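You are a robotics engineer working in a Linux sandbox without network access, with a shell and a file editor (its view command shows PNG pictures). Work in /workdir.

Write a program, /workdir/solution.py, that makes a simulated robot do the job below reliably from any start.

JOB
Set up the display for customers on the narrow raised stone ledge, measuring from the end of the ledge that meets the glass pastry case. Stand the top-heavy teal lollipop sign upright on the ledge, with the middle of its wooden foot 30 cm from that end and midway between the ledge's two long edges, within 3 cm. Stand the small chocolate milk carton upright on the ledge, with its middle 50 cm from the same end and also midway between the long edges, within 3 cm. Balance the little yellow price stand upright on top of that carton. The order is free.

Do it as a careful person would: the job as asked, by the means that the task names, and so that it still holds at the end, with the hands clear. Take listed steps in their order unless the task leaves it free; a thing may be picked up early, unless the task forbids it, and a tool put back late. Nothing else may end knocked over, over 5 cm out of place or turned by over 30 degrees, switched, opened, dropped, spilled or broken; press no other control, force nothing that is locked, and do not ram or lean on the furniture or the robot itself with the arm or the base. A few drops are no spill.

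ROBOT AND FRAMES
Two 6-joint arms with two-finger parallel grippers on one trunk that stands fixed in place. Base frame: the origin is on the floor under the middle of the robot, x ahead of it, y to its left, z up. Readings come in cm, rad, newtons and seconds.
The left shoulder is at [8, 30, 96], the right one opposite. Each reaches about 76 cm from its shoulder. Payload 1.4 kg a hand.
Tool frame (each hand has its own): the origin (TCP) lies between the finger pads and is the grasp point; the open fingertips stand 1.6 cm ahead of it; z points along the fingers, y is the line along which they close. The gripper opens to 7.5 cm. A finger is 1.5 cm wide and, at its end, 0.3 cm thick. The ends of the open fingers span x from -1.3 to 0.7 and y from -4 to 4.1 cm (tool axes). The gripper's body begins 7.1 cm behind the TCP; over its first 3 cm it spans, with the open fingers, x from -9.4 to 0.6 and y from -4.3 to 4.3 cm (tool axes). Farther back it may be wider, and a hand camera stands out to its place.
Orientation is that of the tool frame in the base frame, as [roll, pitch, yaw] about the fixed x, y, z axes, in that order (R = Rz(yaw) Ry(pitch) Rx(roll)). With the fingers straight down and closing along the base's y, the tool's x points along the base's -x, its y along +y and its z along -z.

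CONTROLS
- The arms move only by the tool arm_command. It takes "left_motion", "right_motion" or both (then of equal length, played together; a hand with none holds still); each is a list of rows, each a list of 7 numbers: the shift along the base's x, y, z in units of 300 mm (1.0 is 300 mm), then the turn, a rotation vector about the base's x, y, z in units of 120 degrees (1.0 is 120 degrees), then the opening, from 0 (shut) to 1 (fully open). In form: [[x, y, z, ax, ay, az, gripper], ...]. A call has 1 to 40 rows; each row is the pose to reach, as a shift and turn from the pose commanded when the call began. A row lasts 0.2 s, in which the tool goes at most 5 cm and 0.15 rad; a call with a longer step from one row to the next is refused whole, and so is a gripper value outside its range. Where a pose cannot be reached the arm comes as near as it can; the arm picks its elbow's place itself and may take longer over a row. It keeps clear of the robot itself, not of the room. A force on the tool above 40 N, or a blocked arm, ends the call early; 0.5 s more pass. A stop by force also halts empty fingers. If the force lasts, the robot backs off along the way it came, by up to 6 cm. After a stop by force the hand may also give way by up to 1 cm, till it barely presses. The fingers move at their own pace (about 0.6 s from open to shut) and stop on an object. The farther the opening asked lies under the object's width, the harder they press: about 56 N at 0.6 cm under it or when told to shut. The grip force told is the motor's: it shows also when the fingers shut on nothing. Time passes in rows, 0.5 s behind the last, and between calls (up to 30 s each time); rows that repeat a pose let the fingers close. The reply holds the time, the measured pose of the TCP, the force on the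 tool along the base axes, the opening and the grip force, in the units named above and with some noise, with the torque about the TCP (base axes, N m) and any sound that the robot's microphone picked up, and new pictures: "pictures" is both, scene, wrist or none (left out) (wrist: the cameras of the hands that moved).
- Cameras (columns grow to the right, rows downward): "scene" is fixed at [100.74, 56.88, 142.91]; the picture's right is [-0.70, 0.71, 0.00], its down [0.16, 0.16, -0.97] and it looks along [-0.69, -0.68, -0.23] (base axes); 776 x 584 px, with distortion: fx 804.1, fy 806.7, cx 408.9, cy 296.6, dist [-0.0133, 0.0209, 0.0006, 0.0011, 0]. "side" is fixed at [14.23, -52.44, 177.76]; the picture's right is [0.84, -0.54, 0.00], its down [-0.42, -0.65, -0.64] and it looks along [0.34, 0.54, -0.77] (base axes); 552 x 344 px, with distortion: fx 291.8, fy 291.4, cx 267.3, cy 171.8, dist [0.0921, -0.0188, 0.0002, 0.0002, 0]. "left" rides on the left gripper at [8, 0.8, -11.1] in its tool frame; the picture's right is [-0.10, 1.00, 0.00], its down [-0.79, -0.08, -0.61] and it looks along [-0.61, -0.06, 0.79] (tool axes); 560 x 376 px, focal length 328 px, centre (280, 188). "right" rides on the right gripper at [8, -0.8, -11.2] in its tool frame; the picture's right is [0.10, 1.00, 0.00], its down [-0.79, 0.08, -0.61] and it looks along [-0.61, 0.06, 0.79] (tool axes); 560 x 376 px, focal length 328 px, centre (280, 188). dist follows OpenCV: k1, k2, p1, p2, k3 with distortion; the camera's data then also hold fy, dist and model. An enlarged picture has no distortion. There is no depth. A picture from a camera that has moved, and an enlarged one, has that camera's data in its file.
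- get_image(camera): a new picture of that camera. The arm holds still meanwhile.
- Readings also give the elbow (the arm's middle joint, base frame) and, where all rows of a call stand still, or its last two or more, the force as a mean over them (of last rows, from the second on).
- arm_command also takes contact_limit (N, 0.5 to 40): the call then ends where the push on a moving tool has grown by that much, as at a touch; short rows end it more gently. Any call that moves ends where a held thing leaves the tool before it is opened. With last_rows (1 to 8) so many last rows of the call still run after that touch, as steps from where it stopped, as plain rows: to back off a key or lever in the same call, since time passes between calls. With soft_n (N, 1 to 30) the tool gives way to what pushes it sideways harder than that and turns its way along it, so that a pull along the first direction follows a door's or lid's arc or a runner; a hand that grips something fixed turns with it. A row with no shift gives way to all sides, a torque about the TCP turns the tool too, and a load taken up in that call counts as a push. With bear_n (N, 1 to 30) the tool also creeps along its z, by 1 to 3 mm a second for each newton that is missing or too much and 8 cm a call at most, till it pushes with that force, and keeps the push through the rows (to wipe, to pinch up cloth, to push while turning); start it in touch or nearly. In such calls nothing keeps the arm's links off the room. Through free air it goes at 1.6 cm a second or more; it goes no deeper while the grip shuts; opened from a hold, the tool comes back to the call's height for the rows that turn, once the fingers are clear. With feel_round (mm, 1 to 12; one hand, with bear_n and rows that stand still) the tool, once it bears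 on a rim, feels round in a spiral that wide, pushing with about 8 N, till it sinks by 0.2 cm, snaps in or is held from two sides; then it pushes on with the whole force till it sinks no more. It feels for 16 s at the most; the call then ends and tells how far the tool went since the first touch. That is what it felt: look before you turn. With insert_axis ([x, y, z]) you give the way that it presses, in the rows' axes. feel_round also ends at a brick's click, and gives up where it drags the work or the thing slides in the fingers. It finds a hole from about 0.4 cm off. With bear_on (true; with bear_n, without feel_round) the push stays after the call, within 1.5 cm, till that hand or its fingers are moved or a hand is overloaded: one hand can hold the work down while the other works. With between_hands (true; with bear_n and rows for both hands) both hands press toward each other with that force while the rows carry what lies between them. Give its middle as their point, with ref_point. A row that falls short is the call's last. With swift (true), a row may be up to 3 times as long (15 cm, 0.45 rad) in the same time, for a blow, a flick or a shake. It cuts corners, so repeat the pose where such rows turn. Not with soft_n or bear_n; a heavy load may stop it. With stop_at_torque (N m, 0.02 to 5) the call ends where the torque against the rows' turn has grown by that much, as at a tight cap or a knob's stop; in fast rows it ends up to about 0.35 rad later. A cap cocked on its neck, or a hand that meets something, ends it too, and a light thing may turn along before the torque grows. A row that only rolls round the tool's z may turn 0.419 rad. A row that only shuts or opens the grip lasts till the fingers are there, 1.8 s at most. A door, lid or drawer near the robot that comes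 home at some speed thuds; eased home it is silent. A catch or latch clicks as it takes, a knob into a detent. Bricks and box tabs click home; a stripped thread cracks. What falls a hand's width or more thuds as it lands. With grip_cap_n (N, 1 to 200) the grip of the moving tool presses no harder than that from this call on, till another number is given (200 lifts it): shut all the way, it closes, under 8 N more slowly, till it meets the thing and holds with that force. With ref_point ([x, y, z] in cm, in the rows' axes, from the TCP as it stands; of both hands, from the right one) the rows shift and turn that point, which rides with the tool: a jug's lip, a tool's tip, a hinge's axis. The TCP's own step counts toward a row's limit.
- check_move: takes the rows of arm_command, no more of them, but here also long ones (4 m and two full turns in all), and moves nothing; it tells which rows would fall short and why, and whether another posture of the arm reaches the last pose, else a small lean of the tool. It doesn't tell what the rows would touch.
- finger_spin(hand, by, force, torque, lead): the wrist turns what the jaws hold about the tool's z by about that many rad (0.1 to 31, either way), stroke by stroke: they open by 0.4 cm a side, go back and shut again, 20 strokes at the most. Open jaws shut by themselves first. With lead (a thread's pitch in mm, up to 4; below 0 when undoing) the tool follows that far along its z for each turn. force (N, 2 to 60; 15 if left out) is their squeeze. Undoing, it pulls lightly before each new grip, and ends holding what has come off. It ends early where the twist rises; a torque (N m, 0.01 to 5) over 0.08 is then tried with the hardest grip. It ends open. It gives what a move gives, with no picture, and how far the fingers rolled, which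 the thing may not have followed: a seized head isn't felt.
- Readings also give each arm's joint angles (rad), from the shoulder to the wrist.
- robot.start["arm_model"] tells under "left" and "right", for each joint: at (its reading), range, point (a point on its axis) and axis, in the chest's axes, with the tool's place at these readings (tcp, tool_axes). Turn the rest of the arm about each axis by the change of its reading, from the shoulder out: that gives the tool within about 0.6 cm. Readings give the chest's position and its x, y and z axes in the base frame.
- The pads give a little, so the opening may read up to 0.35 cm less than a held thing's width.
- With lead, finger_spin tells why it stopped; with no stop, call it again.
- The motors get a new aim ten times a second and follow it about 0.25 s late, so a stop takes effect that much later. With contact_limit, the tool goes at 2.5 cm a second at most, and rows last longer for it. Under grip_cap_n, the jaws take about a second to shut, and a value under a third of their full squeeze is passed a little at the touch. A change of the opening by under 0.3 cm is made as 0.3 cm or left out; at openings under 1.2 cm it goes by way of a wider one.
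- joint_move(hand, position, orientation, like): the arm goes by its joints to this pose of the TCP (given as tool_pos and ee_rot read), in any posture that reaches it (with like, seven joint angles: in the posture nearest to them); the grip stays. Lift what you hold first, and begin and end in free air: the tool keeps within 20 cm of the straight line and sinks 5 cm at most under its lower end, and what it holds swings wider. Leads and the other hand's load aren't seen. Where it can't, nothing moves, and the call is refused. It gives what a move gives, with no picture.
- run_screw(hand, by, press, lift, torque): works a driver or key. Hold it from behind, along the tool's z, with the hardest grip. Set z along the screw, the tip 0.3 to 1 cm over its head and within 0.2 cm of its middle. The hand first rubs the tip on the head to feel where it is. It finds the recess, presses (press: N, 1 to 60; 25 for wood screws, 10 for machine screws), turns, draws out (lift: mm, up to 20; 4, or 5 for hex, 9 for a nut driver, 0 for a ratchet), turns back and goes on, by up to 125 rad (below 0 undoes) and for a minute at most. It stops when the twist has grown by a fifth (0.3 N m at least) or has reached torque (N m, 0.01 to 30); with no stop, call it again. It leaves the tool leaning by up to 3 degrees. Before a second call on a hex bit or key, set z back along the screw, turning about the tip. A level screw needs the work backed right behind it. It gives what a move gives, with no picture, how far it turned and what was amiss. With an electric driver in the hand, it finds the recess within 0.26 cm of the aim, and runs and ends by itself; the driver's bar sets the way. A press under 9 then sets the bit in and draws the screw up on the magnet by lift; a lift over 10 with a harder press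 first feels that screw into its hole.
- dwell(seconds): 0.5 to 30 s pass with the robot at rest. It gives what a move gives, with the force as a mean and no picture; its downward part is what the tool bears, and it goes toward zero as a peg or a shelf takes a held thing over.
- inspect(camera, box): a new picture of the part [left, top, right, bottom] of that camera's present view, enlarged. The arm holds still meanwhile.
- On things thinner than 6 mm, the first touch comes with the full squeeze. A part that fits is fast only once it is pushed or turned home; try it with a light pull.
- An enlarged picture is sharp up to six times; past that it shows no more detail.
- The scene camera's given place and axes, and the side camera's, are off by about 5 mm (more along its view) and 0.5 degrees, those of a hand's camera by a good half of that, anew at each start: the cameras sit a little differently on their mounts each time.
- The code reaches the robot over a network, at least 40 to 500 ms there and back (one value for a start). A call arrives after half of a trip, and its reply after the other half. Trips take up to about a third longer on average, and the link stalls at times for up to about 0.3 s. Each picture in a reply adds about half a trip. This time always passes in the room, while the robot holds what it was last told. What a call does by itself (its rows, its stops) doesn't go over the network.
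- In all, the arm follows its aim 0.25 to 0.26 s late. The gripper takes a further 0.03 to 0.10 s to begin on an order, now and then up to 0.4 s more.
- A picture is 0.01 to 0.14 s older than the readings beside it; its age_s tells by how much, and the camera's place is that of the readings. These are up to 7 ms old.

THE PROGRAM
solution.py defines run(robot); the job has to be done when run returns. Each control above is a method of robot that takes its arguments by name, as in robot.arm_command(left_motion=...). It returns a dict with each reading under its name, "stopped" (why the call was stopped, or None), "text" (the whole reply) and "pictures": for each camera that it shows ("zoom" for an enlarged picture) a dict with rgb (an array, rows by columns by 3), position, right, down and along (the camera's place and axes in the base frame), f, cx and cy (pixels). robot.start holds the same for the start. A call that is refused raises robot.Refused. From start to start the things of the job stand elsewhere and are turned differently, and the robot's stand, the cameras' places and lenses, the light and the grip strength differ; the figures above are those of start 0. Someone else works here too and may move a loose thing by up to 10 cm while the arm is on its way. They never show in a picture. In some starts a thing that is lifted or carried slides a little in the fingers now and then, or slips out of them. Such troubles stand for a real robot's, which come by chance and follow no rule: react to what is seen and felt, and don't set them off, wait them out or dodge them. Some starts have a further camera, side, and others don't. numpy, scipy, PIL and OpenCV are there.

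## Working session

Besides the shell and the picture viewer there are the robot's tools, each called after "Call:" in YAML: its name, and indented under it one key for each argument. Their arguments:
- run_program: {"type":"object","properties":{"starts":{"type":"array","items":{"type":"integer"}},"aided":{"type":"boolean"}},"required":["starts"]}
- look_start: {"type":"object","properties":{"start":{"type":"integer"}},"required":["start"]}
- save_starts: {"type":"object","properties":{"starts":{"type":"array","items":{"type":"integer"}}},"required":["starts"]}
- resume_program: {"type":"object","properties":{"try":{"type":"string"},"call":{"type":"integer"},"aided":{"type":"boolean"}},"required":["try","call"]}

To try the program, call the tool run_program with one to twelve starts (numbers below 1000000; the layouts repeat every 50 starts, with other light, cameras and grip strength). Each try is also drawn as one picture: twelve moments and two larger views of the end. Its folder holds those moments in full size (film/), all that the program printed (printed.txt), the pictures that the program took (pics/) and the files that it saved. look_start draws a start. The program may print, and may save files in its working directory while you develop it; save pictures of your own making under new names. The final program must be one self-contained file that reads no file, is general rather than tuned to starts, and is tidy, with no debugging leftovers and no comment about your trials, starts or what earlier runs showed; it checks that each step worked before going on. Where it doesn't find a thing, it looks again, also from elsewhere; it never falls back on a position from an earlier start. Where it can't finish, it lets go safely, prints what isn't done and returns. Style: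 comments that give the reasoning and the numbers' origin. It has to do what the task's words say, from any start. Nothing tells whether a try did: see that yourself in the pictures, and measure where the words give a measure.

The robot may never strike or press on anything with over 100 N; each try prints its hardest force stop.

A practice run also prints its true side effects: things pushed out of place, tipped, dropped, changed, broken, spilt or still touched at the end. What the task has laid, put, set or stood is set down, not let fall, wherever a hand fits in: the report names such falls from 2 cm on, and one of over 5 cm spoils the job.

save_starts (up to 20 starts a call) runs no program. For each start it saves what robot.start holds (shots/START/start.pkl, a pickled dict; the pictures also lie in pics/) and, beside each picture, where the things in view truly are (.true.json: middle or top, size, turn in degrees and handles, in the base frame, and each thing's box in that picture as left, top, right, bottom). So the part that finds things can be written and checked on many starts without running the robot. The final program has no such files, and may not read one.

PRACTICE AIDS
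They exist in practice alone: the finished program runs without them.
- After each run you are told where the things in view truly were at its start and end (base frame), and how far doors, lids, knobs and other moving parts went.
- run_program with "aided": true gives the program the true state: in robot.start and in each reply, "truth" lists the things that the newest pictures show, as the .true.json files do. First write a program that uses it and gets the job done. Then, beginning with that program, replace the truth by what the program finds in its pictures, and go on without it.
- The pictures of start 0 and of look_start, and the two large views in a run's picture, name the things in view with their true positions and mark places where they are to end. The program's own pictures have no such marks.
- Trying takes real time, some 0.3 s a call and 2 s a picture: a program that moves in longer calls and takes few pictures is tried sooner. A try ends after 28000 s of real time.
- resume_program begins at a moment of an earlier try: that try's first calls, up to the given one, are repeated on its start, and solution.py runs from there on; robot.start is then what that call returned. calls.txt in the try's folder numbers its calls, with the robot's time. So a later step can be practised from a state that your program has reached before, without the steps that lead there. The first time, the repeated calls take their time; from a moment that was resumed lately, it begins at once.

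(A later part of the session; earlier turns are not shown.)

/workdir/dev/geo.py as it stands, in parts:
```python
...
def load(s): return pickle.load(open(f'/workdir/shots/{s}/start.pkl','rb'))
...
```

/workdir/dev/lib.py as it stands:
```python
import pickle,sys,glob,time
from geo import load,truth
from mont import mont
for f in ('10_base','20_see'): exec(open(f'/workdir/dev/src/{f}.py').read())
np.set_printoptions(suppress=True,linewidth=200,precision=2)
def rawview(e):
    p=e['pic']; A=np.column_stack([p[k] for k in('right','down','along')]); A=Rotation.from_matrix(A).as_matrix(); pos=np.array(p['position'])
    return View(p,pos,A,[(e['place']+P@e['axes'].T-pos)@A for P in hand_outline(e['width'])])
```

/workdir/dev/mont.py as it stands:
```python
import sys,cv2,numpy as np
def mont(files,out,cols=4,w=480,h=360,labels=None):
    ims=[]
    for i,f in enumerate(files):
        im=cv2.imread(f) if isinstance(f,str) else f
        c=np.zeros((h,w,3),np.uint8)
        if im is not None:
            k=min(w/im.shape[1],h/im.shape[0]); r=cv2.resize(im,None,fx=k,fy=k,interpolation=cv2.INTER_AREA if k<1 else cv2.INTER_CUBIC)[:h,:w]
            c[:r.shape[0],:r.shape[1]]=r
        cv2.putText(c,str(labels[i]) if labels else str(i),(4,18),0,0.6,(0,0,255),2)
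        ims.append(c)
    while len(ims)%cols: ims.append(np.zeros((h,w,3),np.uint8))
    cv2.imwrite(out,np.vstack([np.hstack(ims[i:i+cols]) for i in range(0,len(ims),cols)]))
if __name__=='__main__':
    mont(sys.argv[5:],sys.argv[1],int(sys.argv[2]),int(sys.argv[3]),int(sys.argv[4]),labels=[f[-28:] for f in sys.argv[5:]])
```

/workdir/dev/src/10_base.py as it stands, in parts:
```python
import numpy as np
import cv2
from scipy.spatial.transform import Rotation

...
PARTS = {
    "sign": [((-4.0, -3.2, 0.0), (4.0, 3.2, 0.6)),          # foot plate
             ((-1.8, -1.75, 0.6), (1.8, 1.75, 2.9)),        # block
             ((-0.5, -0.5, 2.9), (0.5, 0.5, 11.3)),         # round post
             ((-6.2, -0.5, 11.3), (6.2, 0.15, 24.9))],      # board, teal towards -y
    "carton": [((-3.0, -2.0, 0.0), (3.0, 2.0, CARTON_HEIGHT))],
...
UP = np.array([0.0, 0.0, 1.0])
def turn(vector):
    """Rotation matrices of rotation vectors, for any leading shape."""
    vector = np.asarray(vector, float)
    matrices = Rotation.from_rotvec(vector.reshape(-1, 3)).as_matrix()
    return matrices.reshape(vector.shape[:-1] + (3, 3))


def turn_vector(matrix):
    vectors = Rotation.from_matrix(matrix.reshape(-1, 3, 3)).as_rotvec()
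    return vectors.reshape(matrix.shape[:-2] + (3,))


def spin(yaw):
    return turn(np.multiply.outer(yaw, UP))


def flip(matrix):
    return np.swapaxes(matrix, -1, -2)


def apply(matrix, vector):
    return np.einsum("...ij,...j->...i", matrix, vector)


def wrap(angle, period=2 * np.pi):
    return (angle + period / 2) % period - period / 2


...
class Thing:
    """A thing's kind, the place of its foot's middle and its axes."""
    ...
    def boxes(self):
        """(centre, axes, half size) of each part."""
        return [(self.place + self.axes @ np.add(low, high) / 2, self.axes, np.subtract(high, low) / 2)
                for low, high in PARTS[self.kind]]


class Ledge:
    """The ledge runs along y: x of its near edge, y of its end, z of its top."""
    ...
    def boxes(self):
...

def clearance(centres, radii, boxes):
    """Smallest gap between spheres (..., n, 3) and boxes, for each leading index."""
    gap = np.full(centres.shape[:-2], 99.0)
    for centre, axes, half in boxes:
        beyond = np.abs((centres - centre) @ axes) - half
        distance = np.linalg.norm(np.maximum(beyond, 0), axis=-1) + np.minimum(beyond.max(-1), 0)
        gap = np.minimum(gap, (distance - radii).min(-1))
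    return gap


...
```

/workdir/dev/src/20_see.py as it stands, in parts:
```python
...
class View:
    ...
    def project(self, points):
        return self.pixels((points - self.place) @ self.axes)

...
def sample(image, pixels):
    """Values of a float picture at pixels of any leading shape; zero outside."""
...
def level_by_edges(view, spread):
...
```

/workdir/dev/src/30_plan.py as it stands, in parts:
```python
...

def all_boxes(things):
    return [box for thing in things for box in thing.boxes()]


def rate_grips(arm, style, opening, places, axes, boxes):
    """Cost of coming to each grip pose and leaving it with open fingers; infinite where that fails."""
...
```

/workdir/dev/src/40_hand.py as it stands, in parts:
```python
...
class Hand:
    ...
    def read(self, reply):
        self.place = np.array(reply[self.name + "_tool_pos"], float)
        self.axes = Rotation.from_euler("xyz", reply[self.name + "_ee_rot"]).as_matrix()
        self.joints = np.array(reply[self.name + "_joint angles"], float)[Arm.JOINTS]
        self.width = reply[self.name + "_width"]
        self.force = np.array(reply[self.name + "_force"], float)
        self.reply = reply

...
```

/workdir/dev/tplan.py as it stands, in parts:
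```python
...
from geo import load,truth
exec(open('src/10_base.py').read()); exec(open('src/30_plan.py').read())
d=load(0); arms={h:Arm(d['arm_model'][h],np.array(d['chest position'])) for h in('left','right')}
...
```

View /workdir/dev/m1.png

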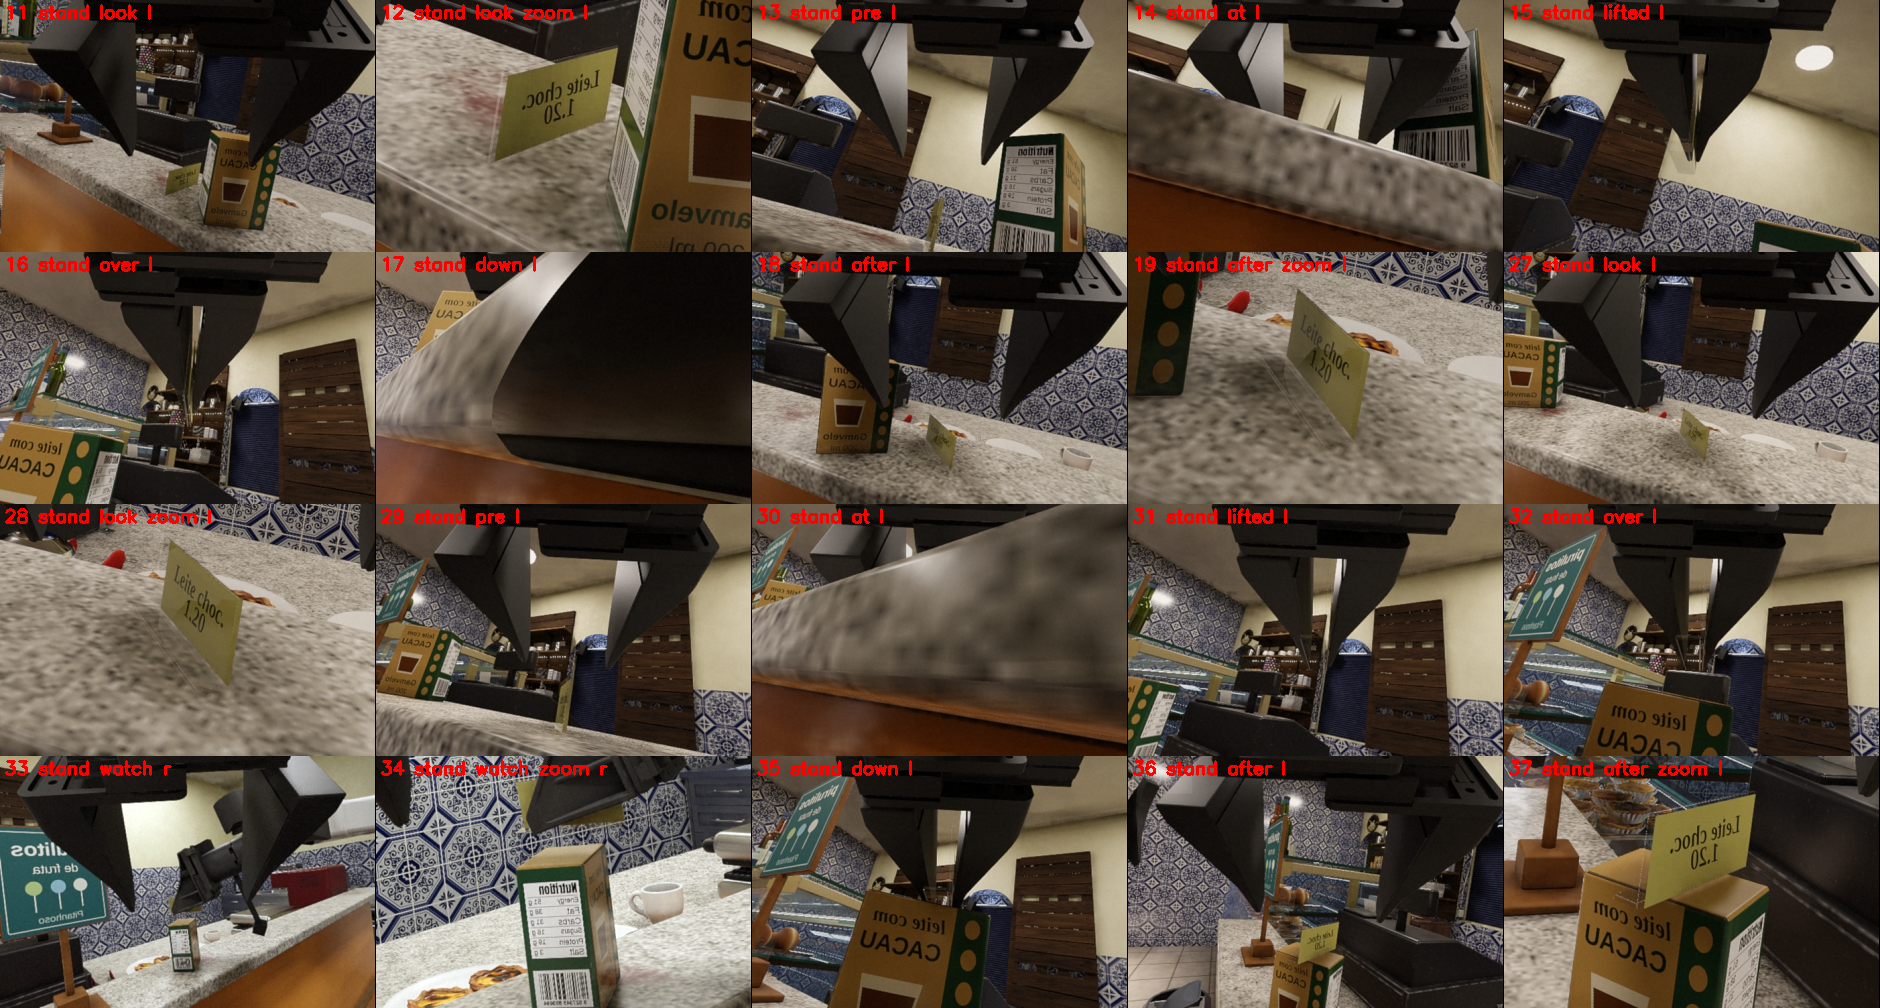

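```bash
cd /workdir/dev; cat > boot.py <<'E'
from lib import *
NAMES = {'sign': 'lollipop sign', 'carton': 'chocolate milk carton', 'stand': 'price stand'}
def tthing(e,k):
    t=e['truth'][NAMES[k]]; h={'sign':12.45,'carton':4.25,'stand':1.6}[k]
    return Thing(k,np.array(t['centre'])-[0,0,h] if t['tilt'] else t['centre'][:2]+[t['foot_top_z'][0]],spin(np.radians(t['yaw']))),t['tilt']
def level(e,v,prior=np.zeros(3),sd=0.06):
    C=turn(prior); v.axes=C@v.axes; v.place=e['place']+C@(v.place-e['place'])
    c,cov=level_by_edges(v,np.eye(3)*sd**2); C2=turn(c); v.axes=C2@v.axes; v.place=e['place']+C2@(v.place-e['place'])
    return turn_vector(C2@C),cov
def box_edges(th,view):
    P=[];T=[]
    for c,A,h in th.boxes():
        loc=(view.place-c)@A; vis={(i,s):s*loc[i]>h[i] for i in range(3) for s in(-1,1)}
        for i in range(3):
            j,k=(i+1)%3,(i+2)%3
            for a in(-1,1):
                for b in(-1,1):
                    if vis[j,a] or vis[k,b]:
                        n=int(h[i]*4)+1
                        for t in (np.arange(n)+.5)/n*2-1:
                            p=np.zeros(3);p[i]=t*h[i];p[j]=a*h[j];p[k]=b*h[k];P.append(c+A@p);T.append(A[:,i])
    return np.array(P),np.array(T)
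def fit(view,th,reaches=(12,8,5,3,2,2)):
    img=np.sqrt(cv2.GaussianBlur(view.rgb.astype(np.float32),(0,0),0.8)); fr=view.free.astype(np.float32)
    th=Thing(th.kind,th.place,th.axes); x=np.zeros(6); p0,A0=th.place.copy(),th.axes
    W=np.diag(1/np.array([1,1,1,.005,.005,.02])**2)
    for r in reaches:
        P,T=box_edges(th,view); p=view.project(P); t=view.project(P+.01*T)-p; n=np.c_[t[:,1],-t[:,0]]; n/=np.linalg.norm(n,axis=1)[:,None]
        o=np.arange(-r-1,r+1.1,.5); Q=p[:,None]+o[:,None]*n[:,None]; ok=sample(fr,Q).min(1)>.99
        pr=sample(img,Q); g=np.linalg.norm(pr[:,4:]-pr[:,:-4],axis=-1); oo=o[2:-2]; g2=g*np.exp(-.5*(oo/r)**2); b=g2.argmax(1); d=oo[b]; ok&=g.max(1)>1
        if ok.sum()<20: return None
        J=np.stack([((view.project(P+1e-3*v)-p)*n).sum(1)/1e-3 for v in list(np.eye(3)[:,None])+[np.cross(a,P-th.place) for a in np.eye(3)]],1)[ok]; d=d[ok]; dx=np.zeros(6)
        for it in range(5):
            w=1/(1+((d-J@dx)/(r/3))**2)**2/(r/3)**2/4
            dx=np.linalg.solve((J.T*w)@J+W,(J.T*w)@d-W@x)
        x+=dx; th.place=p0+x[:3]; th.axes=turn(x[3:])@A0
    return th,np.mean(np.abs(d-J@dx)<1),ok.mean()
if __name__=='__main__':
    acc={i:[] for i in range(5)}
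    for f in sorted(glob.glob('/workdir/runs/00[67]_*/log.pkl')):
        for e in pickle.load(open(f,'rb')):
            if not re.search('carton (look|after|pre)|stand (look|after)$',e['tag']) or NAMES['carton'] not in e['seen']: continue
            v=rawview(e); level(e,v); th,tilt=tthing(e,'carton')
            if tilt: continue
            r=fit(v,th)
            if not r or r[1]<.75 or r[2]<.8: continue
            th=r[0]; loc=(v.place-th.place)@th.axes
            for i,(o,u,w,nn) in enumerate([((-3,-2,8.5),(6,0,0),(0,0,-8.5),(0,-1,0)),((3,2,8.5),(-6,0,0),(0,0,-8.5),(0,1,0)),((3,-2,8.5),(0,4,0),(0,0,-8.5),(1,0,0)),((-3,2,8.5),(0,-4,0),(0,0,-8.5),(-1,0,0)),((-3,2,8.5),(6,0,0),(0,-4,0),(0,0,1))]):
                o,u,w=map(np.array,(o,u,w)); d=loc-o-u/2-w/2
                if d@nn/np.linalg.norm(d)<(.2 if i==4 else .5): continue
                lu,lw=np.linalg.norm(u),np.linalg.norm(w); a,b=np.meshgrid(np.arange(-.5,lu+.5,.025)/lu,np.arange(-.5,lw+.5,.025)/lw)
                acc[i].append(sample(v.rgb.astype(np.float32),v.project(th.place+(o+a[...,None]*u+b[...,None]*w)@th.axes.T)))
    print({i:len(a) for i,a in acc.items()})
    ims=[np.median(a,0) for a in acc.values() if a]; H=max(i.shape[0] for i in ims)
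    im=np.hstack([np.pad(i,((0,H-i.shape[0]),(0,0),(0,0))) for i in ims]); cv2.imwrite('m1.png',np.clip(im[...,::-1]*1.4,0,255))
E
sed -i 's/^import pickle,sys,glob,time/import pickle,sys,glob,time,re/' lib.py; time python3 boot.py
```

```text
{0: 2, 1: 5, 2: 8, 3: 2, 4: 0}[ WARN:0@5.965] global loadsave.cpp:1063 imwrite_ Unsupported depth image for selected encoder is fallbacked to CV_8U.

real	0m6.361s
user	0m5.299s
sys	0m0.736s
```

View /workdir/dev/m1.png

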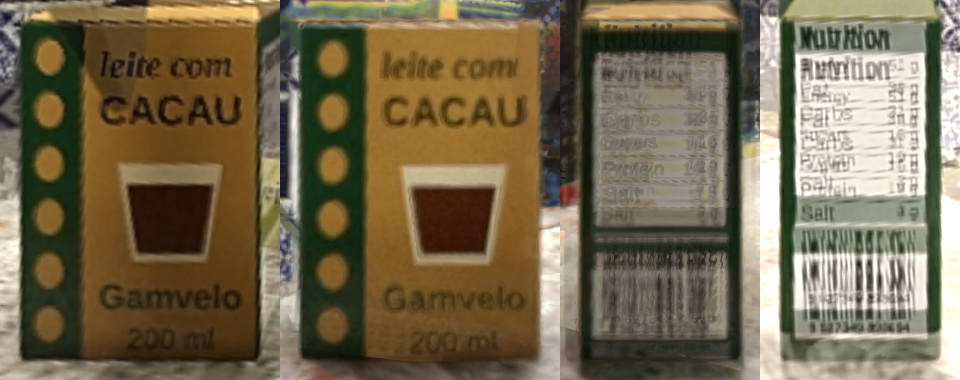

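```bash
cd /workdir/dev; cat > col.py <<'E'
from boot import *
def ledge_of(e): l=e['truth']["customers' ledge"]['top']; return Ledge(l[0]-7,l[1]-95,104.5)
def grid(o,u,w,n=8): a,b=np.meshgrid(np.linspace(0,1,n),np.linspace(0,1,n)); return np.array(o)+a.reshape(-1,1)*np.array(u)+b.reshape(-1,1)*np.array(w)
def med(v,P):
    p=v.project(P); ok=(sample(v.free.astype(np.float32),p)>.99)&(((P-v.place)@v.axes)[:,2]>3)
    return np.median(sample(v.rgb.astype(np.float32),p)[ok],0) if ok.sum()>len(P)*.3 else None
out=[]
for f in sorted(glob.glob('/workdir/runs/00[567]_*/log.pkl')):
    for i,e in enumerate(pickle.load(open(f,'rb'))):
        if not re.search('(look|after|survey)$',e['tag']): continue
        v=rawview(e); level(e,v); L=ledge_of(e); d={}
        y=np.clip((v.place+v.axes[:,2]*25)[1],L.end+14,99)
        d['granite']=med(v,grid((L.near+2,y-12,L.top),(9,0,0),(0,24,0),30))
        d['orange']=med(v,grid((L.near+8.3,y-12,L.top-9),(0,0,-4),(0,24,0),20))
        for k in NAMES:
            if NAMES[k] not in e['seen']: continue
            th,tilt=tthing(e,k)
            if tilt or np.linalg.norm(th.place-v.place)>45: continue
            if k=='stand':
                if not e['tag'].startswith('stand'): continue
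                d['card']=med(v,th.place+grid((-2.3,0,1.),(4.6,0,0),(0,0,1.4))@th.axes.T) if abs(((v.place-th.place)@th.axes)[1])>9 else None; continue
            r=fit(v,th)
            if not r: continue
            th=r[0]; M=lambda *g: med(v,th.place+grid(*g)@th.axes.T)
            if k=='sign':
                s=1 if ((v.place-th.place)@th.axes)[1]>0 else -1
                d['teal']=M((-5,-.5,12.2),(10,0,0),(0,0,5)); d['wood']=M((-1.3,-1.75,1.2),(2.6,0,0),(0,0,1.2)); d['woodtop']=M((2.4,-2.5,.6),(1,0,0),(0,4,0))
            else:
                loc=(v.place-th.place)@th.axes; loc/=np.linalg.norm(loc)
                if abs(loc[1])>.5:
                    if loc[1]>0: th.axes=th.axes@spin(np.pi)
                    d['ochre']=M((-1.1,-2,.4),(3.8,0,0),(0,0,7.6)); d['green']=M((-2.9,-2,.4),(.15,0,0),(0,0,7.6))
                if abs(loc[0])>.5: s=np.sign(((v.place-th.place)@th.axes)[0]); d['white']=M((3*s,-1.2,3.8),(0,2.4,0),(0,0,2.8))
        out.append((f.split('/')[-2],i,e['hand'],{k:c for k,c in d.items() if c is not None}))
pickle.dump(out,open('col.pkl','wb'))
E
python3 col.py; cat > t1.py <<'E'
import pickle,numpy as np,cv2
np.set_printoptions(suppress=True,linewidth=200,precision=2)
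O=pickle.load(open('col.pkl','rb'))
ch=lambda c:np.array([np.log((c[0]+4)/(c[1]+4)),np.log((c[2]+4)/(c[1]+4))])
G={}
for r,i,h,d in O:
    if 'granite' in d: G.setdefault((r,h),[]).append(np.r_[ch(d['granite']),d['granite'][1]])
for k,g in list(G.items())[::2]: g=np.array(g); print(k,np.median(g,0),g.std(0))
im=np.full((900,1100,3),255,np.uint8); cols=dict(granite=(90,90,90),orange=(0,120,255),card=(0,200,200),teal=(160,160,0),wood=(0,40,120),woodtop=(120,40,160),ochre=(255,0,0),green=(0,140,0),white=(0,0,0))
for k in cols:
    X=np.array([np.r_[ch(d[k])-np.median(G[r,h],0)[:2],np.log(d[k][1]/d['granite'][1])] for r,i,h,d in O if k in d and 'granite' in d])
    print(k,len(X),np.percentile(X,[5,50,95],axis=0).T.tolist().__repr__().replace(' ','')[:0],*[np.percentile(X[:,j],[5,50,95]) for j in range(3)])
    for x in X: cv2.circle(im,(int(550+x[0]*400),int(150-x[1]*350)),3,cols[k],-1)
cv2.imwrite('m1.png',im)
E
python3 t1.py
```

```text
('005_start4', 'right') [  0.08  -0.1  183.64] [ 0.01  0.01 12.52]
('005_start9', 'right') [  0.04  -0.03 157.15] [ 0.01  0.01 24.17]
('006_start0', 'right') [  0.05  -0.08 173.99] [ 0.01  0.01 17.24]
('006_start1', 'right') [  0.04  -0.08 162.17] [0.01 0.02 9.94]
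('006_start12', 'right') [  0.05  -0.07 155.21] [ 0.01  0.01 23.14]
('006_start14', 'right') [  0.04  -0.09 153.74] [ 0.01  0.01 22.34]
('006_start2', 'right') [  0.06  -0.08 190.8 ] [ 0.01  0.01 12.98]
('006_start3', 'right') [  0.13  -0.18 130.14] [ 0.01  0.13 27.86]
('007_start50', 'right') [  0.05  -0.07 153.9 ] [ 0.01  0.01 17.2 ]
('007_start53', 'right') [  0.02  -0.06 165.06] [ 0.01  0.01 23.59]
('007_start55', 'right') [ -0.02  -0.02 217.93] [ 0.01  0.01 19.75]
('007_start56', 'right') [  0.11  -0.12 142.14] [ 0.02  0.02 14.61]
('007_start57', 'right') [  0.04  -0.1  173.07] [ 0.01  0.01 12.64]
('007_start58', 'right') [  0.11  -0.15 184.88] [ 0.01  0.02 14.81]
granite 144  [-0.02  0.    0.02] [-0.04  0.    0.03] [0. 0. 0.]
orange 72  [0.01 0.56 0.63] [-1.23 -1.06 -0.01] [-1.5  -1.15 -0.04]
card 23  [0.02 0.04 0.08] [-0.67 -0.45 -0.26] [-0.73 -0.36 -0.18]
teal 41  [-0.8  -0.69 -0.13] [0.03 0.07 0.1 ] [-1.2  -0.89 -0.54]
wood 50  [0.39 0.53 0.58] [-0.84 -0.7  -0.41] [-1.94 -1.53 -0.98]
woodtop 51  [0.29 0.42 0.48] [-0.68 -0.58 -0.32] [-1.26 -0.96 -0.54]
ochre 40  [0.17 0.24 0.33] [-0.78 -0.61 -0.42] [-1.16 -0.54 -0.3 ]
green 34  [-0.6  -0.42 -0.08] [-0.56 -0.43 -0.16] [-1.95 -1.28 -0.63]
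white 51  [-0.04 -0.02  0.04] [-0.08  0.03  0.09] [-0.6  -0.1   0.23]
```

View /workdir/dev/m1.png

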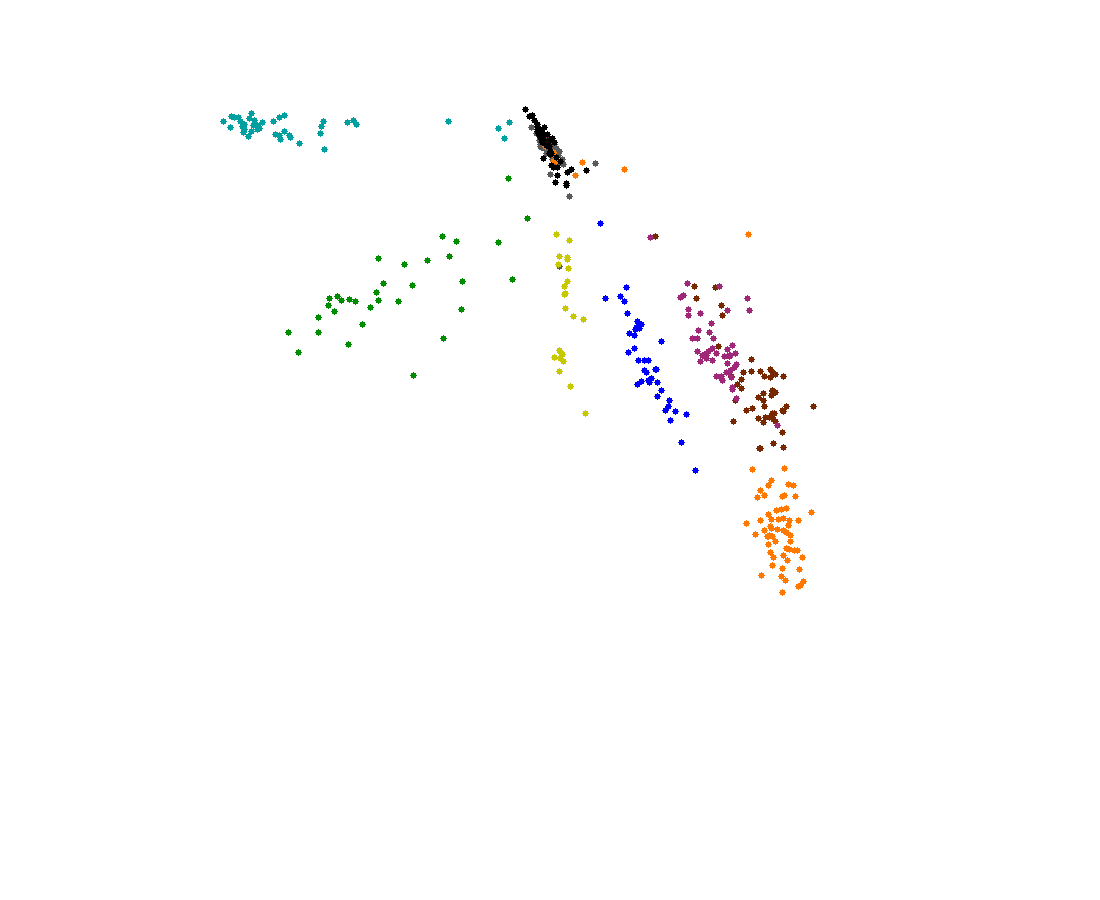

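```bash
cd /workdir/dev/src; cat > 20_see.py <<'E'


# ----------------------------------------------------------------------------
# Pictures
# ----------------------------------------------------------------------------
# In the plane of log(red/green) and log(blue/green), with the granite as the
# origin, each material keeps its direction; gloss only draws it towards the
# origin. Per colour: that direction and the half width of its window (degrees),
# and the distances from the origin over which its score rises from 0 to 1.
COLOURS = {"teal": (174, 24, 0.10, 0.35), "green": (-135, 34, 0.08, 0.30), "card": (-86, 14, 0.12, 0.40),
           "ochre": (-68, 13, 0.18, 0.45), "wood": (-54, 15, 0.22, 0.50), "orange": (-62, 16, 0.55, 0.95)}
FAR = 999.0


def unit(vectors):
    return vectors / np.linalg.norm(vectors, axis=-1, keepdims=True)


def ramp(values, low, high):
    return np.clip((values - low) / (high - low), 0, 1)


def sample(image, pixels):
    """Values of a float picture at pixels of any leading shape; zero outside."""
    flat = pixels.reshape(-1, 2)
    padded = np.zeros((-(-len(flat) // 1024) * 1024, 2), np.float32)     # remap wants a modest 2-d grid
    padded[:len(flat)] = np.clip(flat, -9, 9999)
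    values = cv2.remap(image, padded.reshape(-1, 1024, 2), None, cv2.INTER_LINEAR)
    return values.reshape((-1,) + image.shape[2:])[:len(flat)].reshape(pixels.shape[:-1] + image.shape[2:])


def corners(box):
    centre, axes, half = box
    return centre + (np.array(list(product((-1, 1), repeat=3))) * half) @ axes.T


def hand_outline(opening):
    """Convex pieces of the hand that its own camera sees, in the tool frame."""
    pieces = [np.array(list(product((0.6, -9.4), (-4.3, 4.3), (-6.2, -7.5))))]
    finger = np.array([[0.7, 0, 1.6], [0.7, 0.3, 1.6], [-1.3, 0, 1.6], [-1.3, 0.3, 1.6], [0.6, 0, -7.2],
                       [0.6, 2.3, -5.0], [0.6, 2.8, -6.3], [0.6, 2.6, -7.4], [-9.4, 0, -5.8], [-9.4, 2.6, -6.2]])
    return pieces + [(finger + [0, opening / 2, 0]) * [1, side, 1] for side in (-1, 1)]


class View:
    """A hand camera's picture, with the camera's place and axes (columns: right, down, along)."""

    def __init__(self, picture, place, axes):
        self.rgb = np.ascontiguousarray(picture["rgb"], dtype=np.uint8)
        self.focal, self.centre = picture["f"], np.array([picture["cx"], picture["cy"]]) - 0.5
        self.place, self.axes = place, axes
        smooth = cv2.GaussianBlur(self.rgb.astype(np.float32), (0, 0), 0.9) + 4     # + 4 calms the darkest pixels
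        self.shade = np.sqrt(smooth)
        self.tint = np.log(smooth[..., ::2] / smooth[..., 1:2])
        self.depth = np.full(self.rgb.shape[:2], FAR, np.float32)      # how far each pixel's sight is free

    def white(self):
        """The granite's tint: the commonest one among the bright, pale pixels."""
        tints = self.tint[self.shade[..., 1] > np.median(self.shade[..., 1])]
        white = np.zeros(2)
        for radius in (0.3, 0.15, 0.08):
            near = np.linalg.norm(tints - white, axis=1) < radius
            white = np.median(tints[near], axis=0) if near.any() else white
        return white

    def classify(self, white):
        red, blue = np.moveaxis(self.tint - np.float32(white), -1, 0)
        hue, strength = np.degrees(np.arctan2(blue, red)), np.hypot(red, blue)
        self.scores = {name: ramp(np.abs(wrap(hue - middle, 360)), width, 0.4 * width) * ramp(strength, pale, full)
                       for name, (middle, width, pale, full) in COLOURS.items()}

    def local(self, points):
        return (points - self.place) @ self.axes

    def project(self, points):
        local = self.local(points)
        return self.focal * local[..., :2] / np.maximum(local[..., 2:], 1.0) + self.centre

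    def cover(self, depth, points, distance=0.0):
        """Mark in `depth` that the convex hull of `points` hides what lies beyond `distance`."""
        if self.local(points)[:, 2].max() > 1:
            mask = np.zeros(depth.shape, np.uint8)
            hull = cv2.convexHull(np.round(self.project(points)).astype(np.int32))
            cv2.fillConvexPoly(mask, hull, 1)
            cv2.polylines(mask, [hull], True, 1, int(self.focal / 50))      # 0.6 degrees of margin
            depth[(mask > 0) & (depth > distance)] = distance

    def sight(self, ledge, others):
        """The free sight that the own hand, the ledge's front and other things leave."""
        depth = self.depth.copy()
        if self.place[2] < ledge.top + 1:
            ahead = self.place[1] + np.linspace(-40, 40, 81)
            front = np.array(list(product([ledge.near], ahead, (ledge.top, ledge.top - 20))))
            front = front[self.local(front)[:, 2] > 1]
            if len(front):
                self.cover(depth, front)
        for box in all_boxes(others):
            self.cover(depth, corners(box), self.local(box[0])[2] + 1.5)
        return depth

    def sees(self, depth, points):
        distance = self.local(points)[..., 2]
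        return (distance > 2) & (sample(depth, self.project(points)) > np.minimum(distance, 200))


def straight_edges(view):
    """For each long straight edge: the normal of the plane of sight through it, its middle ray and its error (rad)."""
    grey = cv2.cvtColor(view.rgb, cv2.COLOR_RGB2GRAY)
    warmth = np.clip(128 + 70 * (view.tint[..., 0] - view.tint[..., 1]), 0, 255).astype(np.uint8)
    found = [cv2.createLineSegmentDetector().detect(image)[0] for image in (grey, warmth)]
    ends = np.concatenate([lines.reshape(-1, 2, 2) for lines in found if lines is not None] + [np.zeros((1, 2, 2))])
    length = np.linalg.norm(ends[:, 1] - ends[:, 0], axis=1)
    along = ends[:, :1] + (ends[:, 1:] - ends[:, :1]) * np.linspace(0.1, 0.9, 5)[:, None]
    keep = (length > 18) & (sample(view.depth, along).min(1) > FAR - 1)
    rays = np.dstack([(ends[keep] - view.centre) / view.focal, np.ones((keep.sum(), 2))]) @ view.axes.T
    return unit(np.cross(rays[:, 0], rays[:, 1])), unit(rays.mean(1)), 0.002 + 0.25 / length[keep]


def level_by_edges(view, spread):
    """The small turn of the camera, and its covariance, that lines the room's edges up with x, y and z.

    The counter, tiles and shelves are square to the robot. `spread` is the covariance expected beforehand.
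    """
    normals, middles, sigma = straight_edges(view)
    weight = np.linalg.inv(spread)

    def misfit(correction):
        turned, ahead = normals @ flip(turn(correction)), middles @ flip(turn(correction))
        return turned, turned / np.sqrt(np.maximum(1 - ahead ** 2, 0.1))

    # The edges vote among random turns; the winner is polished by robust least squares.
    seeds = np.random.default_rng(0).multivariate_normal(np.zeros(3), 1.5 * spread, 1500)
    off = np.abs(misfit(seeds)[1]).min(-1)
    votes = (np.minimum(0.012 / sigma, 3) * np.exp(-0.5 * (off / np.hypot(sigma, 0.012)) ** 2)).sum(1)
    correction = seeds[np.argmax(votes - 0.5 * np.einsum("ni,ij,nj->n", seeds, weight, seeds))]
    for slack in (0.012, 0.008, 0.004, 0.002, 0, 0):
        turned, off = misfit(correction)
        rows, axis = np.arange(len(off)), np.abs(off).argmin(1)
        width = np.hypot(sigma, slack)
        trust = 1 / (1 + (off[rows, axis] / width / 2) ** 2) ** 2 / width ** 2
        jac = np.cross(turned, np.eye(3)[axis])
        normal = (jac.T * trust) @ jac + weight
        correction = correction - np.linalg.solve(normal, (jac.T * trust) @ turned[rows, axis] + weight @ correction)
    return correction, np.linalg.inv(normal)
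E
cat > 25_find.py <<'E'


# ----------------------------------------------------------------------------
# Finding the things: a coarse painted model of each is fitted to the pictures
# ----------------------------------------------------------------------------
def sides(box, colour):
    """The four walls and the top of a box as patches."""
    (x0, y0, z0), (x1, y1, z1) = box
    ring = np.array([(x0, y0, z0), (x1, y0, z0), (x1, y1, z0), (x0, y1, z0), (x0, y0, z0)])
    walls = [(colour, 1, a, b - a, (0, 0, z1 - z0)) for a, b in zip(ring, ring[1:])]
    return walls + [(colour, 1, (x0, y0, z1), (x1 - x0, 0, 0), (0, y1 - y0, 0))]


def both_ways(patches):
    """Patches and their twins half a turn round the upright."""
    twin = np.array([-1, -1, 1])
    return patches + [(colour, sign, twin * corner, twin * right, twin * up) for colour, sign, corner, right, up in patches]


def wall(colour, sign, x0, x1, z0, z1, y):
    return colour, sign, (x0, y, z0), (x1 - x0, 0, 0), (0, 0, z1 - z0)


def end_wall(colour, sign, y0, y1, z0, z1):
    return colour, sign, (3, y0, z0), (0, y1 - y0, 0), (0, 0, z1 - z0)


# A patch is (colour, sign, corner, rightward side, upward side) as seen from outside, in the thing's
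# frame. Sign 1: it has that colour. Sign -1: it must not have it, which pins down the outline.
PATCHES = {
    "sign": sides(PARTS["sign"][0], "wood") + sides(PARTS["sign"][1], "wood") + [
        wall("teal", 1, -6.1, 6.1, 11.7, 24.5, -0.5), wall("teal", -1, -6.1, 6.1, 10.0, 11.2, -0.5),
        wall("wood", 1, -0.5, 0.5, 2.9, 11.3, 0),
        wall("wood", -1, -1.7, -0.7, 4.5, 10.5, 0), wall("wood", -1, 0.7, 1.7, 4.5, 10.5, 0)],
    "carton": both_ways([
        wall("ochre", 1, -1.4, 3, 0, 8.5, -2), wall("green", 1, -3, -2.65, 0, 8.5, -2),
        wall("green", 1, -1.75, -1.4, 0, 8.5, -2),      # the stripe, either side of its dots
        end_wall("green", 1, -2, -1.62, 0, 8.5), end_wall("green", 1, 1.62, 2, 0, 8.5),
        end_wall("green", 1, -1.62, 1.62, 0, 0.5), end_wall("green", 1, -1.62, 1.62, 7.72, 8.5),
        end_wall("green", -1, -1.4, 1.4, 0.8, 7.4)]) + sides(PARTS["carton"][0], "ochre")[4:],
    "stand": both_ways([
        wall("card", 1, -3.3, 3.3, 0.1, 3.1, 0),
        wall("card", -1, -4.3, -3.5, 0.1, 3.1, 0), wall("card", -1, 3.5, 4.3, 0.1, 3.1, 0),
        wall("card", -1, -3.3, 3.3, 3.3, 4.1, 0), wall("card", -1, -3.3, 3.3, -0.9, -0.1, 0)]),
}
WORTH = {"teal": 0.3, "green": 2.5, "card": 1.0, "ochre": 1.0, "wood": 1.0}     # evens out the colours' areas


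def spaced(length, pitch, most):
    count = int(np.clip(round(length / pitch), 1, most))
    return (np.arange(count) + 0.5) / count


def dots(kind):
    """Sample points of a kind's patches, per colour: points, normals scaled by area, signs."""
    rows = {}
    for colour, sign, corner, right, up in PATCHES[kind]:
        shares = np.array(list(product(*(spaced(np.linalg.norm(side), 1.0, 6) for side in (right, up)))))
        for point in corner + shares @ [right, up]:
            rows.setdefault(colour, []).append(np.r_[point, np.cross(right, up) / len(shares), sign])
    return {colour: np.split(np.float32(found), [3, 6], axis=1) for colour, found in rows.items()}


DOTS = {kind: dots(kind) for kind in PATCHES}


def compare(view, depth, kind, places, axes):
    """For each pose: the evidence for it (pixels, roughly), the share of its colours found, the share in sight."""
    evidence = found = seen = facing = 0
    eye = apply(flip(axes), view.place - places)
    for colour, (points, normals, signs) in DOTS[kind].items():
        rays = np.float32(eye[:, None]) - points
        area = np.maximum((rays * normals).sum(-1), 0) / (rays ** 2).sum(-1) ** 1.5 * 328 ** 2 * WORTH[colour]
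        world = np.float32(places[:, None] + points @ flip(axes))
        score, painted = sample(view.scores[colour], view.project(world)), signs[:, 0] > 0
        shown = area * view.sees(depth, world)
        evidence = evidence + (shown * np.where(painted, 1.7 * score - 0.7, -1.5 * score)).sum(1)
        found, seen, facing = found + (shown * score) @ signs[:, 0], seen + shown @ painted, facing + area @ painted
    return evidence, found / (seen + 1), seen / (facing + 1)


def search(sights, kind, places, axes, steps):
    """The pose with the most evidence, climbed to from the best seeds by ever smaller random steps."""
    random = np.random.default_rng(1)

    def evidence(places, axes):
        return sum(compare(view, depth, kind, places, axes)[0] for view, depth in sights)

    value = evidence(places, axes)
    for scale, climbers in ((1, 40), (0.7, 30), (0.5, 20), (0.35, 10), (0.25, 5), (0.15, 5)):
        best = np.argsort(-value)[:climbers]
        tries = random.normal(size=(climbers, 40, 6)) * scale * steps
        tries[:, 0] = 0
        places, axes = places[best, None] + tries[..., :3], turn(tries[..., 3:]) @ axes[best, None]
        value = evidence(places.reshape(-1, 3), axes.reshape(-1, 3, 3)).reshape(climbers, -1)
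        chosen = np.arange(climbers), value.argmax(1)
        places, axes, value = places[chosen], axes[chosen], value[chosen]
    return Thing(kind, places[value.argmax()], axes[value.argmax()])


def outline(thing, eye):
    """Points on the rims of the painted patches that face `eye`: colour, point, direction along, direction inward."""
    eye, rows = (eye - thing.place) @ thing.axes, []
    for colour, sign, corner, right, up in PATCHES[thing.kind]:
        corner, right, up = np.array([corner, right, up], float)
        if thing.kind == "sign" and up[2] > 8 and right[0] == 1:       # the round post faces every way
            right = unit(np.cross(UP, eye))
            corner = corner[2] * UP - right / 2
        if sign > 0 and unit(np.cross(right, up)) @ unit(eye - corner) > 0.08:
            for start, side, inward in ((corner, right, up), (corner + up, right, -up),
                                        (corner, up, right), (corner + right, up, -right)):
                rows += [(colour, start + share * side, side, inward) for share in spaced(np.linalg.norm(side), 0.35, 20)]
    colours = np.array([row[0] for row in rows])
    points, along, inward = np.moveaxis(np.reshape([row[1:] for row in rows], (-1, 3, 3)) @ thing.axes.T, 1, 0)
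    return colours, thing.place + points, along, inward


def find_rims(view, depth, thing, reach):
    """Where the picture shows the model's rims: model points, outward picture normals and offsets along them (px)."""
    colours, points, along, inward = outline(thing, view.place)
    pixels = view.project(points)
    normals = unit((view.project(points + 0.01 * along) - pixels)[:, ::-1] * [1, -1] + 1e-12)
    normals *= -np.sign(((view.project(points + 0.01 * inward) - pixels) * normals).sum(1))[:, None]
    offsets = np.arange(-reach - 2, reach + 2.1, 0.5)
    lines = pixels[:, None] + offsets[:, None] * normals[:, None]
    score = np.zeros(lines.shape[:2])
    for colour in set(colours):
        score[colours == colour] = sample(view.scores[colour], lines[colours == colour])
    # A rim is the sharpest step at which the patch's colour ends.
    shade = sample(view.shade, lines)
    step = np.linalg.norm(shade[:, 6:-2] - shade[:, 2:-6], axis=-1) * (score[:, :-8] - score[:, 8:] > 0.2)
    best = (step * np.exp(-0.5 * (offsets[4:-4] / reach) ** 2)).argmax(1)
    near = step ** 4 * (np.abs(np.arange(step.shape[1]) - best[:, None]) <= 3)
    offset = near @ offsets[4:-4] / (near.sum(1) + 1e-9)
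    clear = sample(depth, pixels[:, None] + (offset[:, None, None] + [[-3], [3]]) * normals[:, None]).min(1)
    keep = (step.max(1, initial=0) > 0.5) & (clear > view.local(points)[:, 2])
    return points[keep], normals[keep], offset[keep]


def refine(view, depth, thing, expected, spread):
    """Fit a thing's rims to the picture's. `spread` is how far (cm, rad) it may lie from `expected`."""
    weight = np.diag(1 / np.square(spread))
    for reach in np.array([0.5, 0.35, 0.25, 0.15, 0.12]) * view.focal / view.local(thing.place)[2]:
        points, normals, offsets = find_rims(view, depth, thing, max(2, round(reach)))
        motions = [np.tile(axis, (len(points), 1)) for axis in np.eye(3)] + [np.cross(axis, points - thing.place) for axis in np.eye(3)]
        pixels = view.project(points)
        jac = np.stack([((view.project(points + 1e-3 * motion) - pixels) * normals).sum(1) / 1e-3 for motion in motions], 1)
        now, change = np.r_[thing.place - expected.place, turn_vector(thing.axes @ expected.axes.T)], np.zeros(6)
        for _ in range(5):
            # Neighbouring points err alike, so each counts as a quarter of a measurement.
            width = max(0.7, reach / 3)
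            trust = 0.25 / (1 + ((offsets - jac @ change) / width) ** 2) ** 2 / width ** 2
            normal = (jac.T * trust) @ jac + weight
            change = np.linalg.solve(normal, (jac.T * trust) @ offsets - weight @ now)
        thing = Thing(thing.kind, thing.place + change[:3], turn(change[3:]) @ thing.axes)
    thing.doubt = np.sqrt(np.diag(np.linalg.inv(normal)))
    thing.dbg = pixels + offsets[:, None] * normals, np.abs(offsets - jac @ change) < width
    return thing
E
python3 - <<'E'
s=open('10_base.py').read()
s=s.replace("import numpy as np\nimport cv2\n","from itertools import product\n\nimport cv2\nimport numpy as np\n")
s=s.replace("def clearance(",'''def all_boxes(things):
    return [box for thing in things for box in thing.boxes()]


def clearance(''')
open('10_base.py','w').write(s)
s=open('30_plan.py').read()
s=s.replace('''def all_boxes(things):
    return [box for thing in things for box in thing.boxes()]


''','')
open('30_plan.py','w').write(s)
E
cd ..; cat > lib.py <<'E'
import pickle,sys,glob,time,re
from geo import load,truth
from mont import mont
for f in ('10_base','20_see','25_find'): exec(compile(open(f'/workdir/dev/src/{f}.py').read(),f,'exec'))
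np.set_printoptions(suppress=True,linewidth=200,precision=2)
NAMES = {'sign': 'lollipop sign', 'carton': 'chocolate milk carton', 'stand': 'price stand'}
def rawview(e):
    p=e['pic']; A=np.column_stack([p[k] for k in('right','down','along')]); A=Rotation.from_matrix(A).as_matrix(); pos=np.array(p['position'])
    v=View(p,pos,A)
    for P in hand_outline(e['width']): v.cover(v.depth,e['place']+P@e['axes'].T)
    return v
def tthing(e,k):
    t=e['truth'][NAMES[k]]; h={'sign':12.45,'carton':4.25,'stand':1.6}[k]
    return Thing(k,np.array(t['centre'])-[0,0,h] if t['tilt'] else t['centre'][:2]+[t['foot_top_z'][0]],spin(np.radians(t['yaw']))),t['tilt']
def ledge_of(e): l=e['truth']["customers' ledge"]['top']; return Ledge(l[0]-7,l[1]-95,104.5)
def correct(e,v,c): C=turn(c); v.axes=C@v.axes; v.place=e['place']+C@(v.place-e['place'])
def level(e,v,prior=np.zeros(3),sd=0.06):
    correct(e,v,prior); c,cov=level_by_edges(v,np.eye(3)*sd**2); correct(e,v,c)
    return turn_vector(turn(c)@turn(prior)),cov
def draw(v,th,col=(255,0,255)):
    im=v.rgb.copy()
    if th is None: return im
    for p in v.project(outline(th,v.place)[1]): cv2.circle(im,tuple(np.clip(np.round(p*16),-1e6,1e6).astype(int)),8,col,-1,cv2.LINE_AA,4)
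    if hasattr(th,'dbg'):
        for p,ok in zip(*th.dbg): cv2.circle(im,tuple(np.round(p*16).astype(int)),10,(0,255,0) if ok else (255,0,0),-1,cv2.LINE_AA,4)
    return im
def crop(v,im,th,half):
    c=th.place+UP*{'sign':7,'carton':4.2,'stand':1.6}[th.kind]; p=v.project(c); w=half*v.focal/v.local(c)[2]
    M=np.array([[-150/w,0,150+p[0]*150/w],[0,-150/w,150+p[1]*150/w]]); return cv2.warpAffine(im,M,(300,300),flags=cv2.INTER_CUBIC)[...,::-1]
def logs(pat='00[567]_*'):
    for f in sorted(glob.glob(f'/workdir/runs/{pat}/log.pkl')):
        L=pickle.load(open(f,'rb')); W={h:np.median([rawview(e).white() for e in L if e['hand']==h and e['tag']=='survey'],0) for h in('left','right')}
        yield f.split('/')[-2],L,W
E
cat > t2.py <<'E'
from lib import *
ims=[];lab=[];R=[]
pat=sys.argv[1]; rng=np.random.default_rng(0); t0=time.time()
for run,L,W in logs():
    for i,e in enumerate(L):
        if not re.search(pat,e['tag']): continue
        k=e['tag'].split()[0]; th,tilt=tthing(e,k)
        if tilt: continue
        if 'zoom' in e['tag']: c,_=level(L[i-1],rawview(L[i-1])); v=rawview(e); correct(e,v,c)
        else: v=rawview(e); c,_=level(e,v)
        v.classify(W[e['hand']]); led=ledge_of(e); d=v.sight(led,[tthing(e,o)[0] for o in NAMES if o!=k])
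        n=3000; P=th.place+rng.uniform(-1,1,(n,3))*[7,11,1.2]; A=spin(rng.uniform(-1,1,n)*(0.6 if k=='sign' else 1.57)+th.yaw)
        s=search([(v,d)],k,P,A,np.array([1,1,.4,0,0,.2])); r=refine(v,d,s,Thing(k,np.r_[s.place[:2],th.place[2]],spin(s.yaw)),[3,3,1,.007,.007,.3])
        ev,fo,se=(x[0] for x in compare(v,d,k,r.place[None],r.axes[None]))
        dp=r.place-th.place; dy=np.degrees(wrap(r.yaw-th.yaw,np.pi))
        R.append(np.r_[dp,dy,fo,se,r.doubt[:3].max()]); ims.append(crop(v,draw(v,r),r,{'sign':9,'carton':7,'stand':5}[k])); lab.append(f"{run[9:]}.{i} {fo:.2f} {dy:.0f} {np.linalg.norm(dp):.1f}")
R=np.array(R); print(len(R),time.time()-t0); print(np.percentile(R,[0,10,50,90,100],axis=0))
mont(ims[:40],'m1.png',8,235,235,lab[:40])
E
python3 t2.py '^carton (look|after|pre)$'
```

```text
50 16.65433955192566
[[ -8.66  -9.98  -0.9  -48.41  -0.21   0.     0.05]
 [ -0.16  -3.69  -0.64 -10.67   0.63   0.58   0.06]
 [  0.36  -0.2    0.24  -0.19   0.82   1.     0.12]
 [  1.58   0.54   1.12   3.04   0.98   1.     1.01]
 [  8.18  10.36   1.87  27.32   1.     1.     3.  ]]
```

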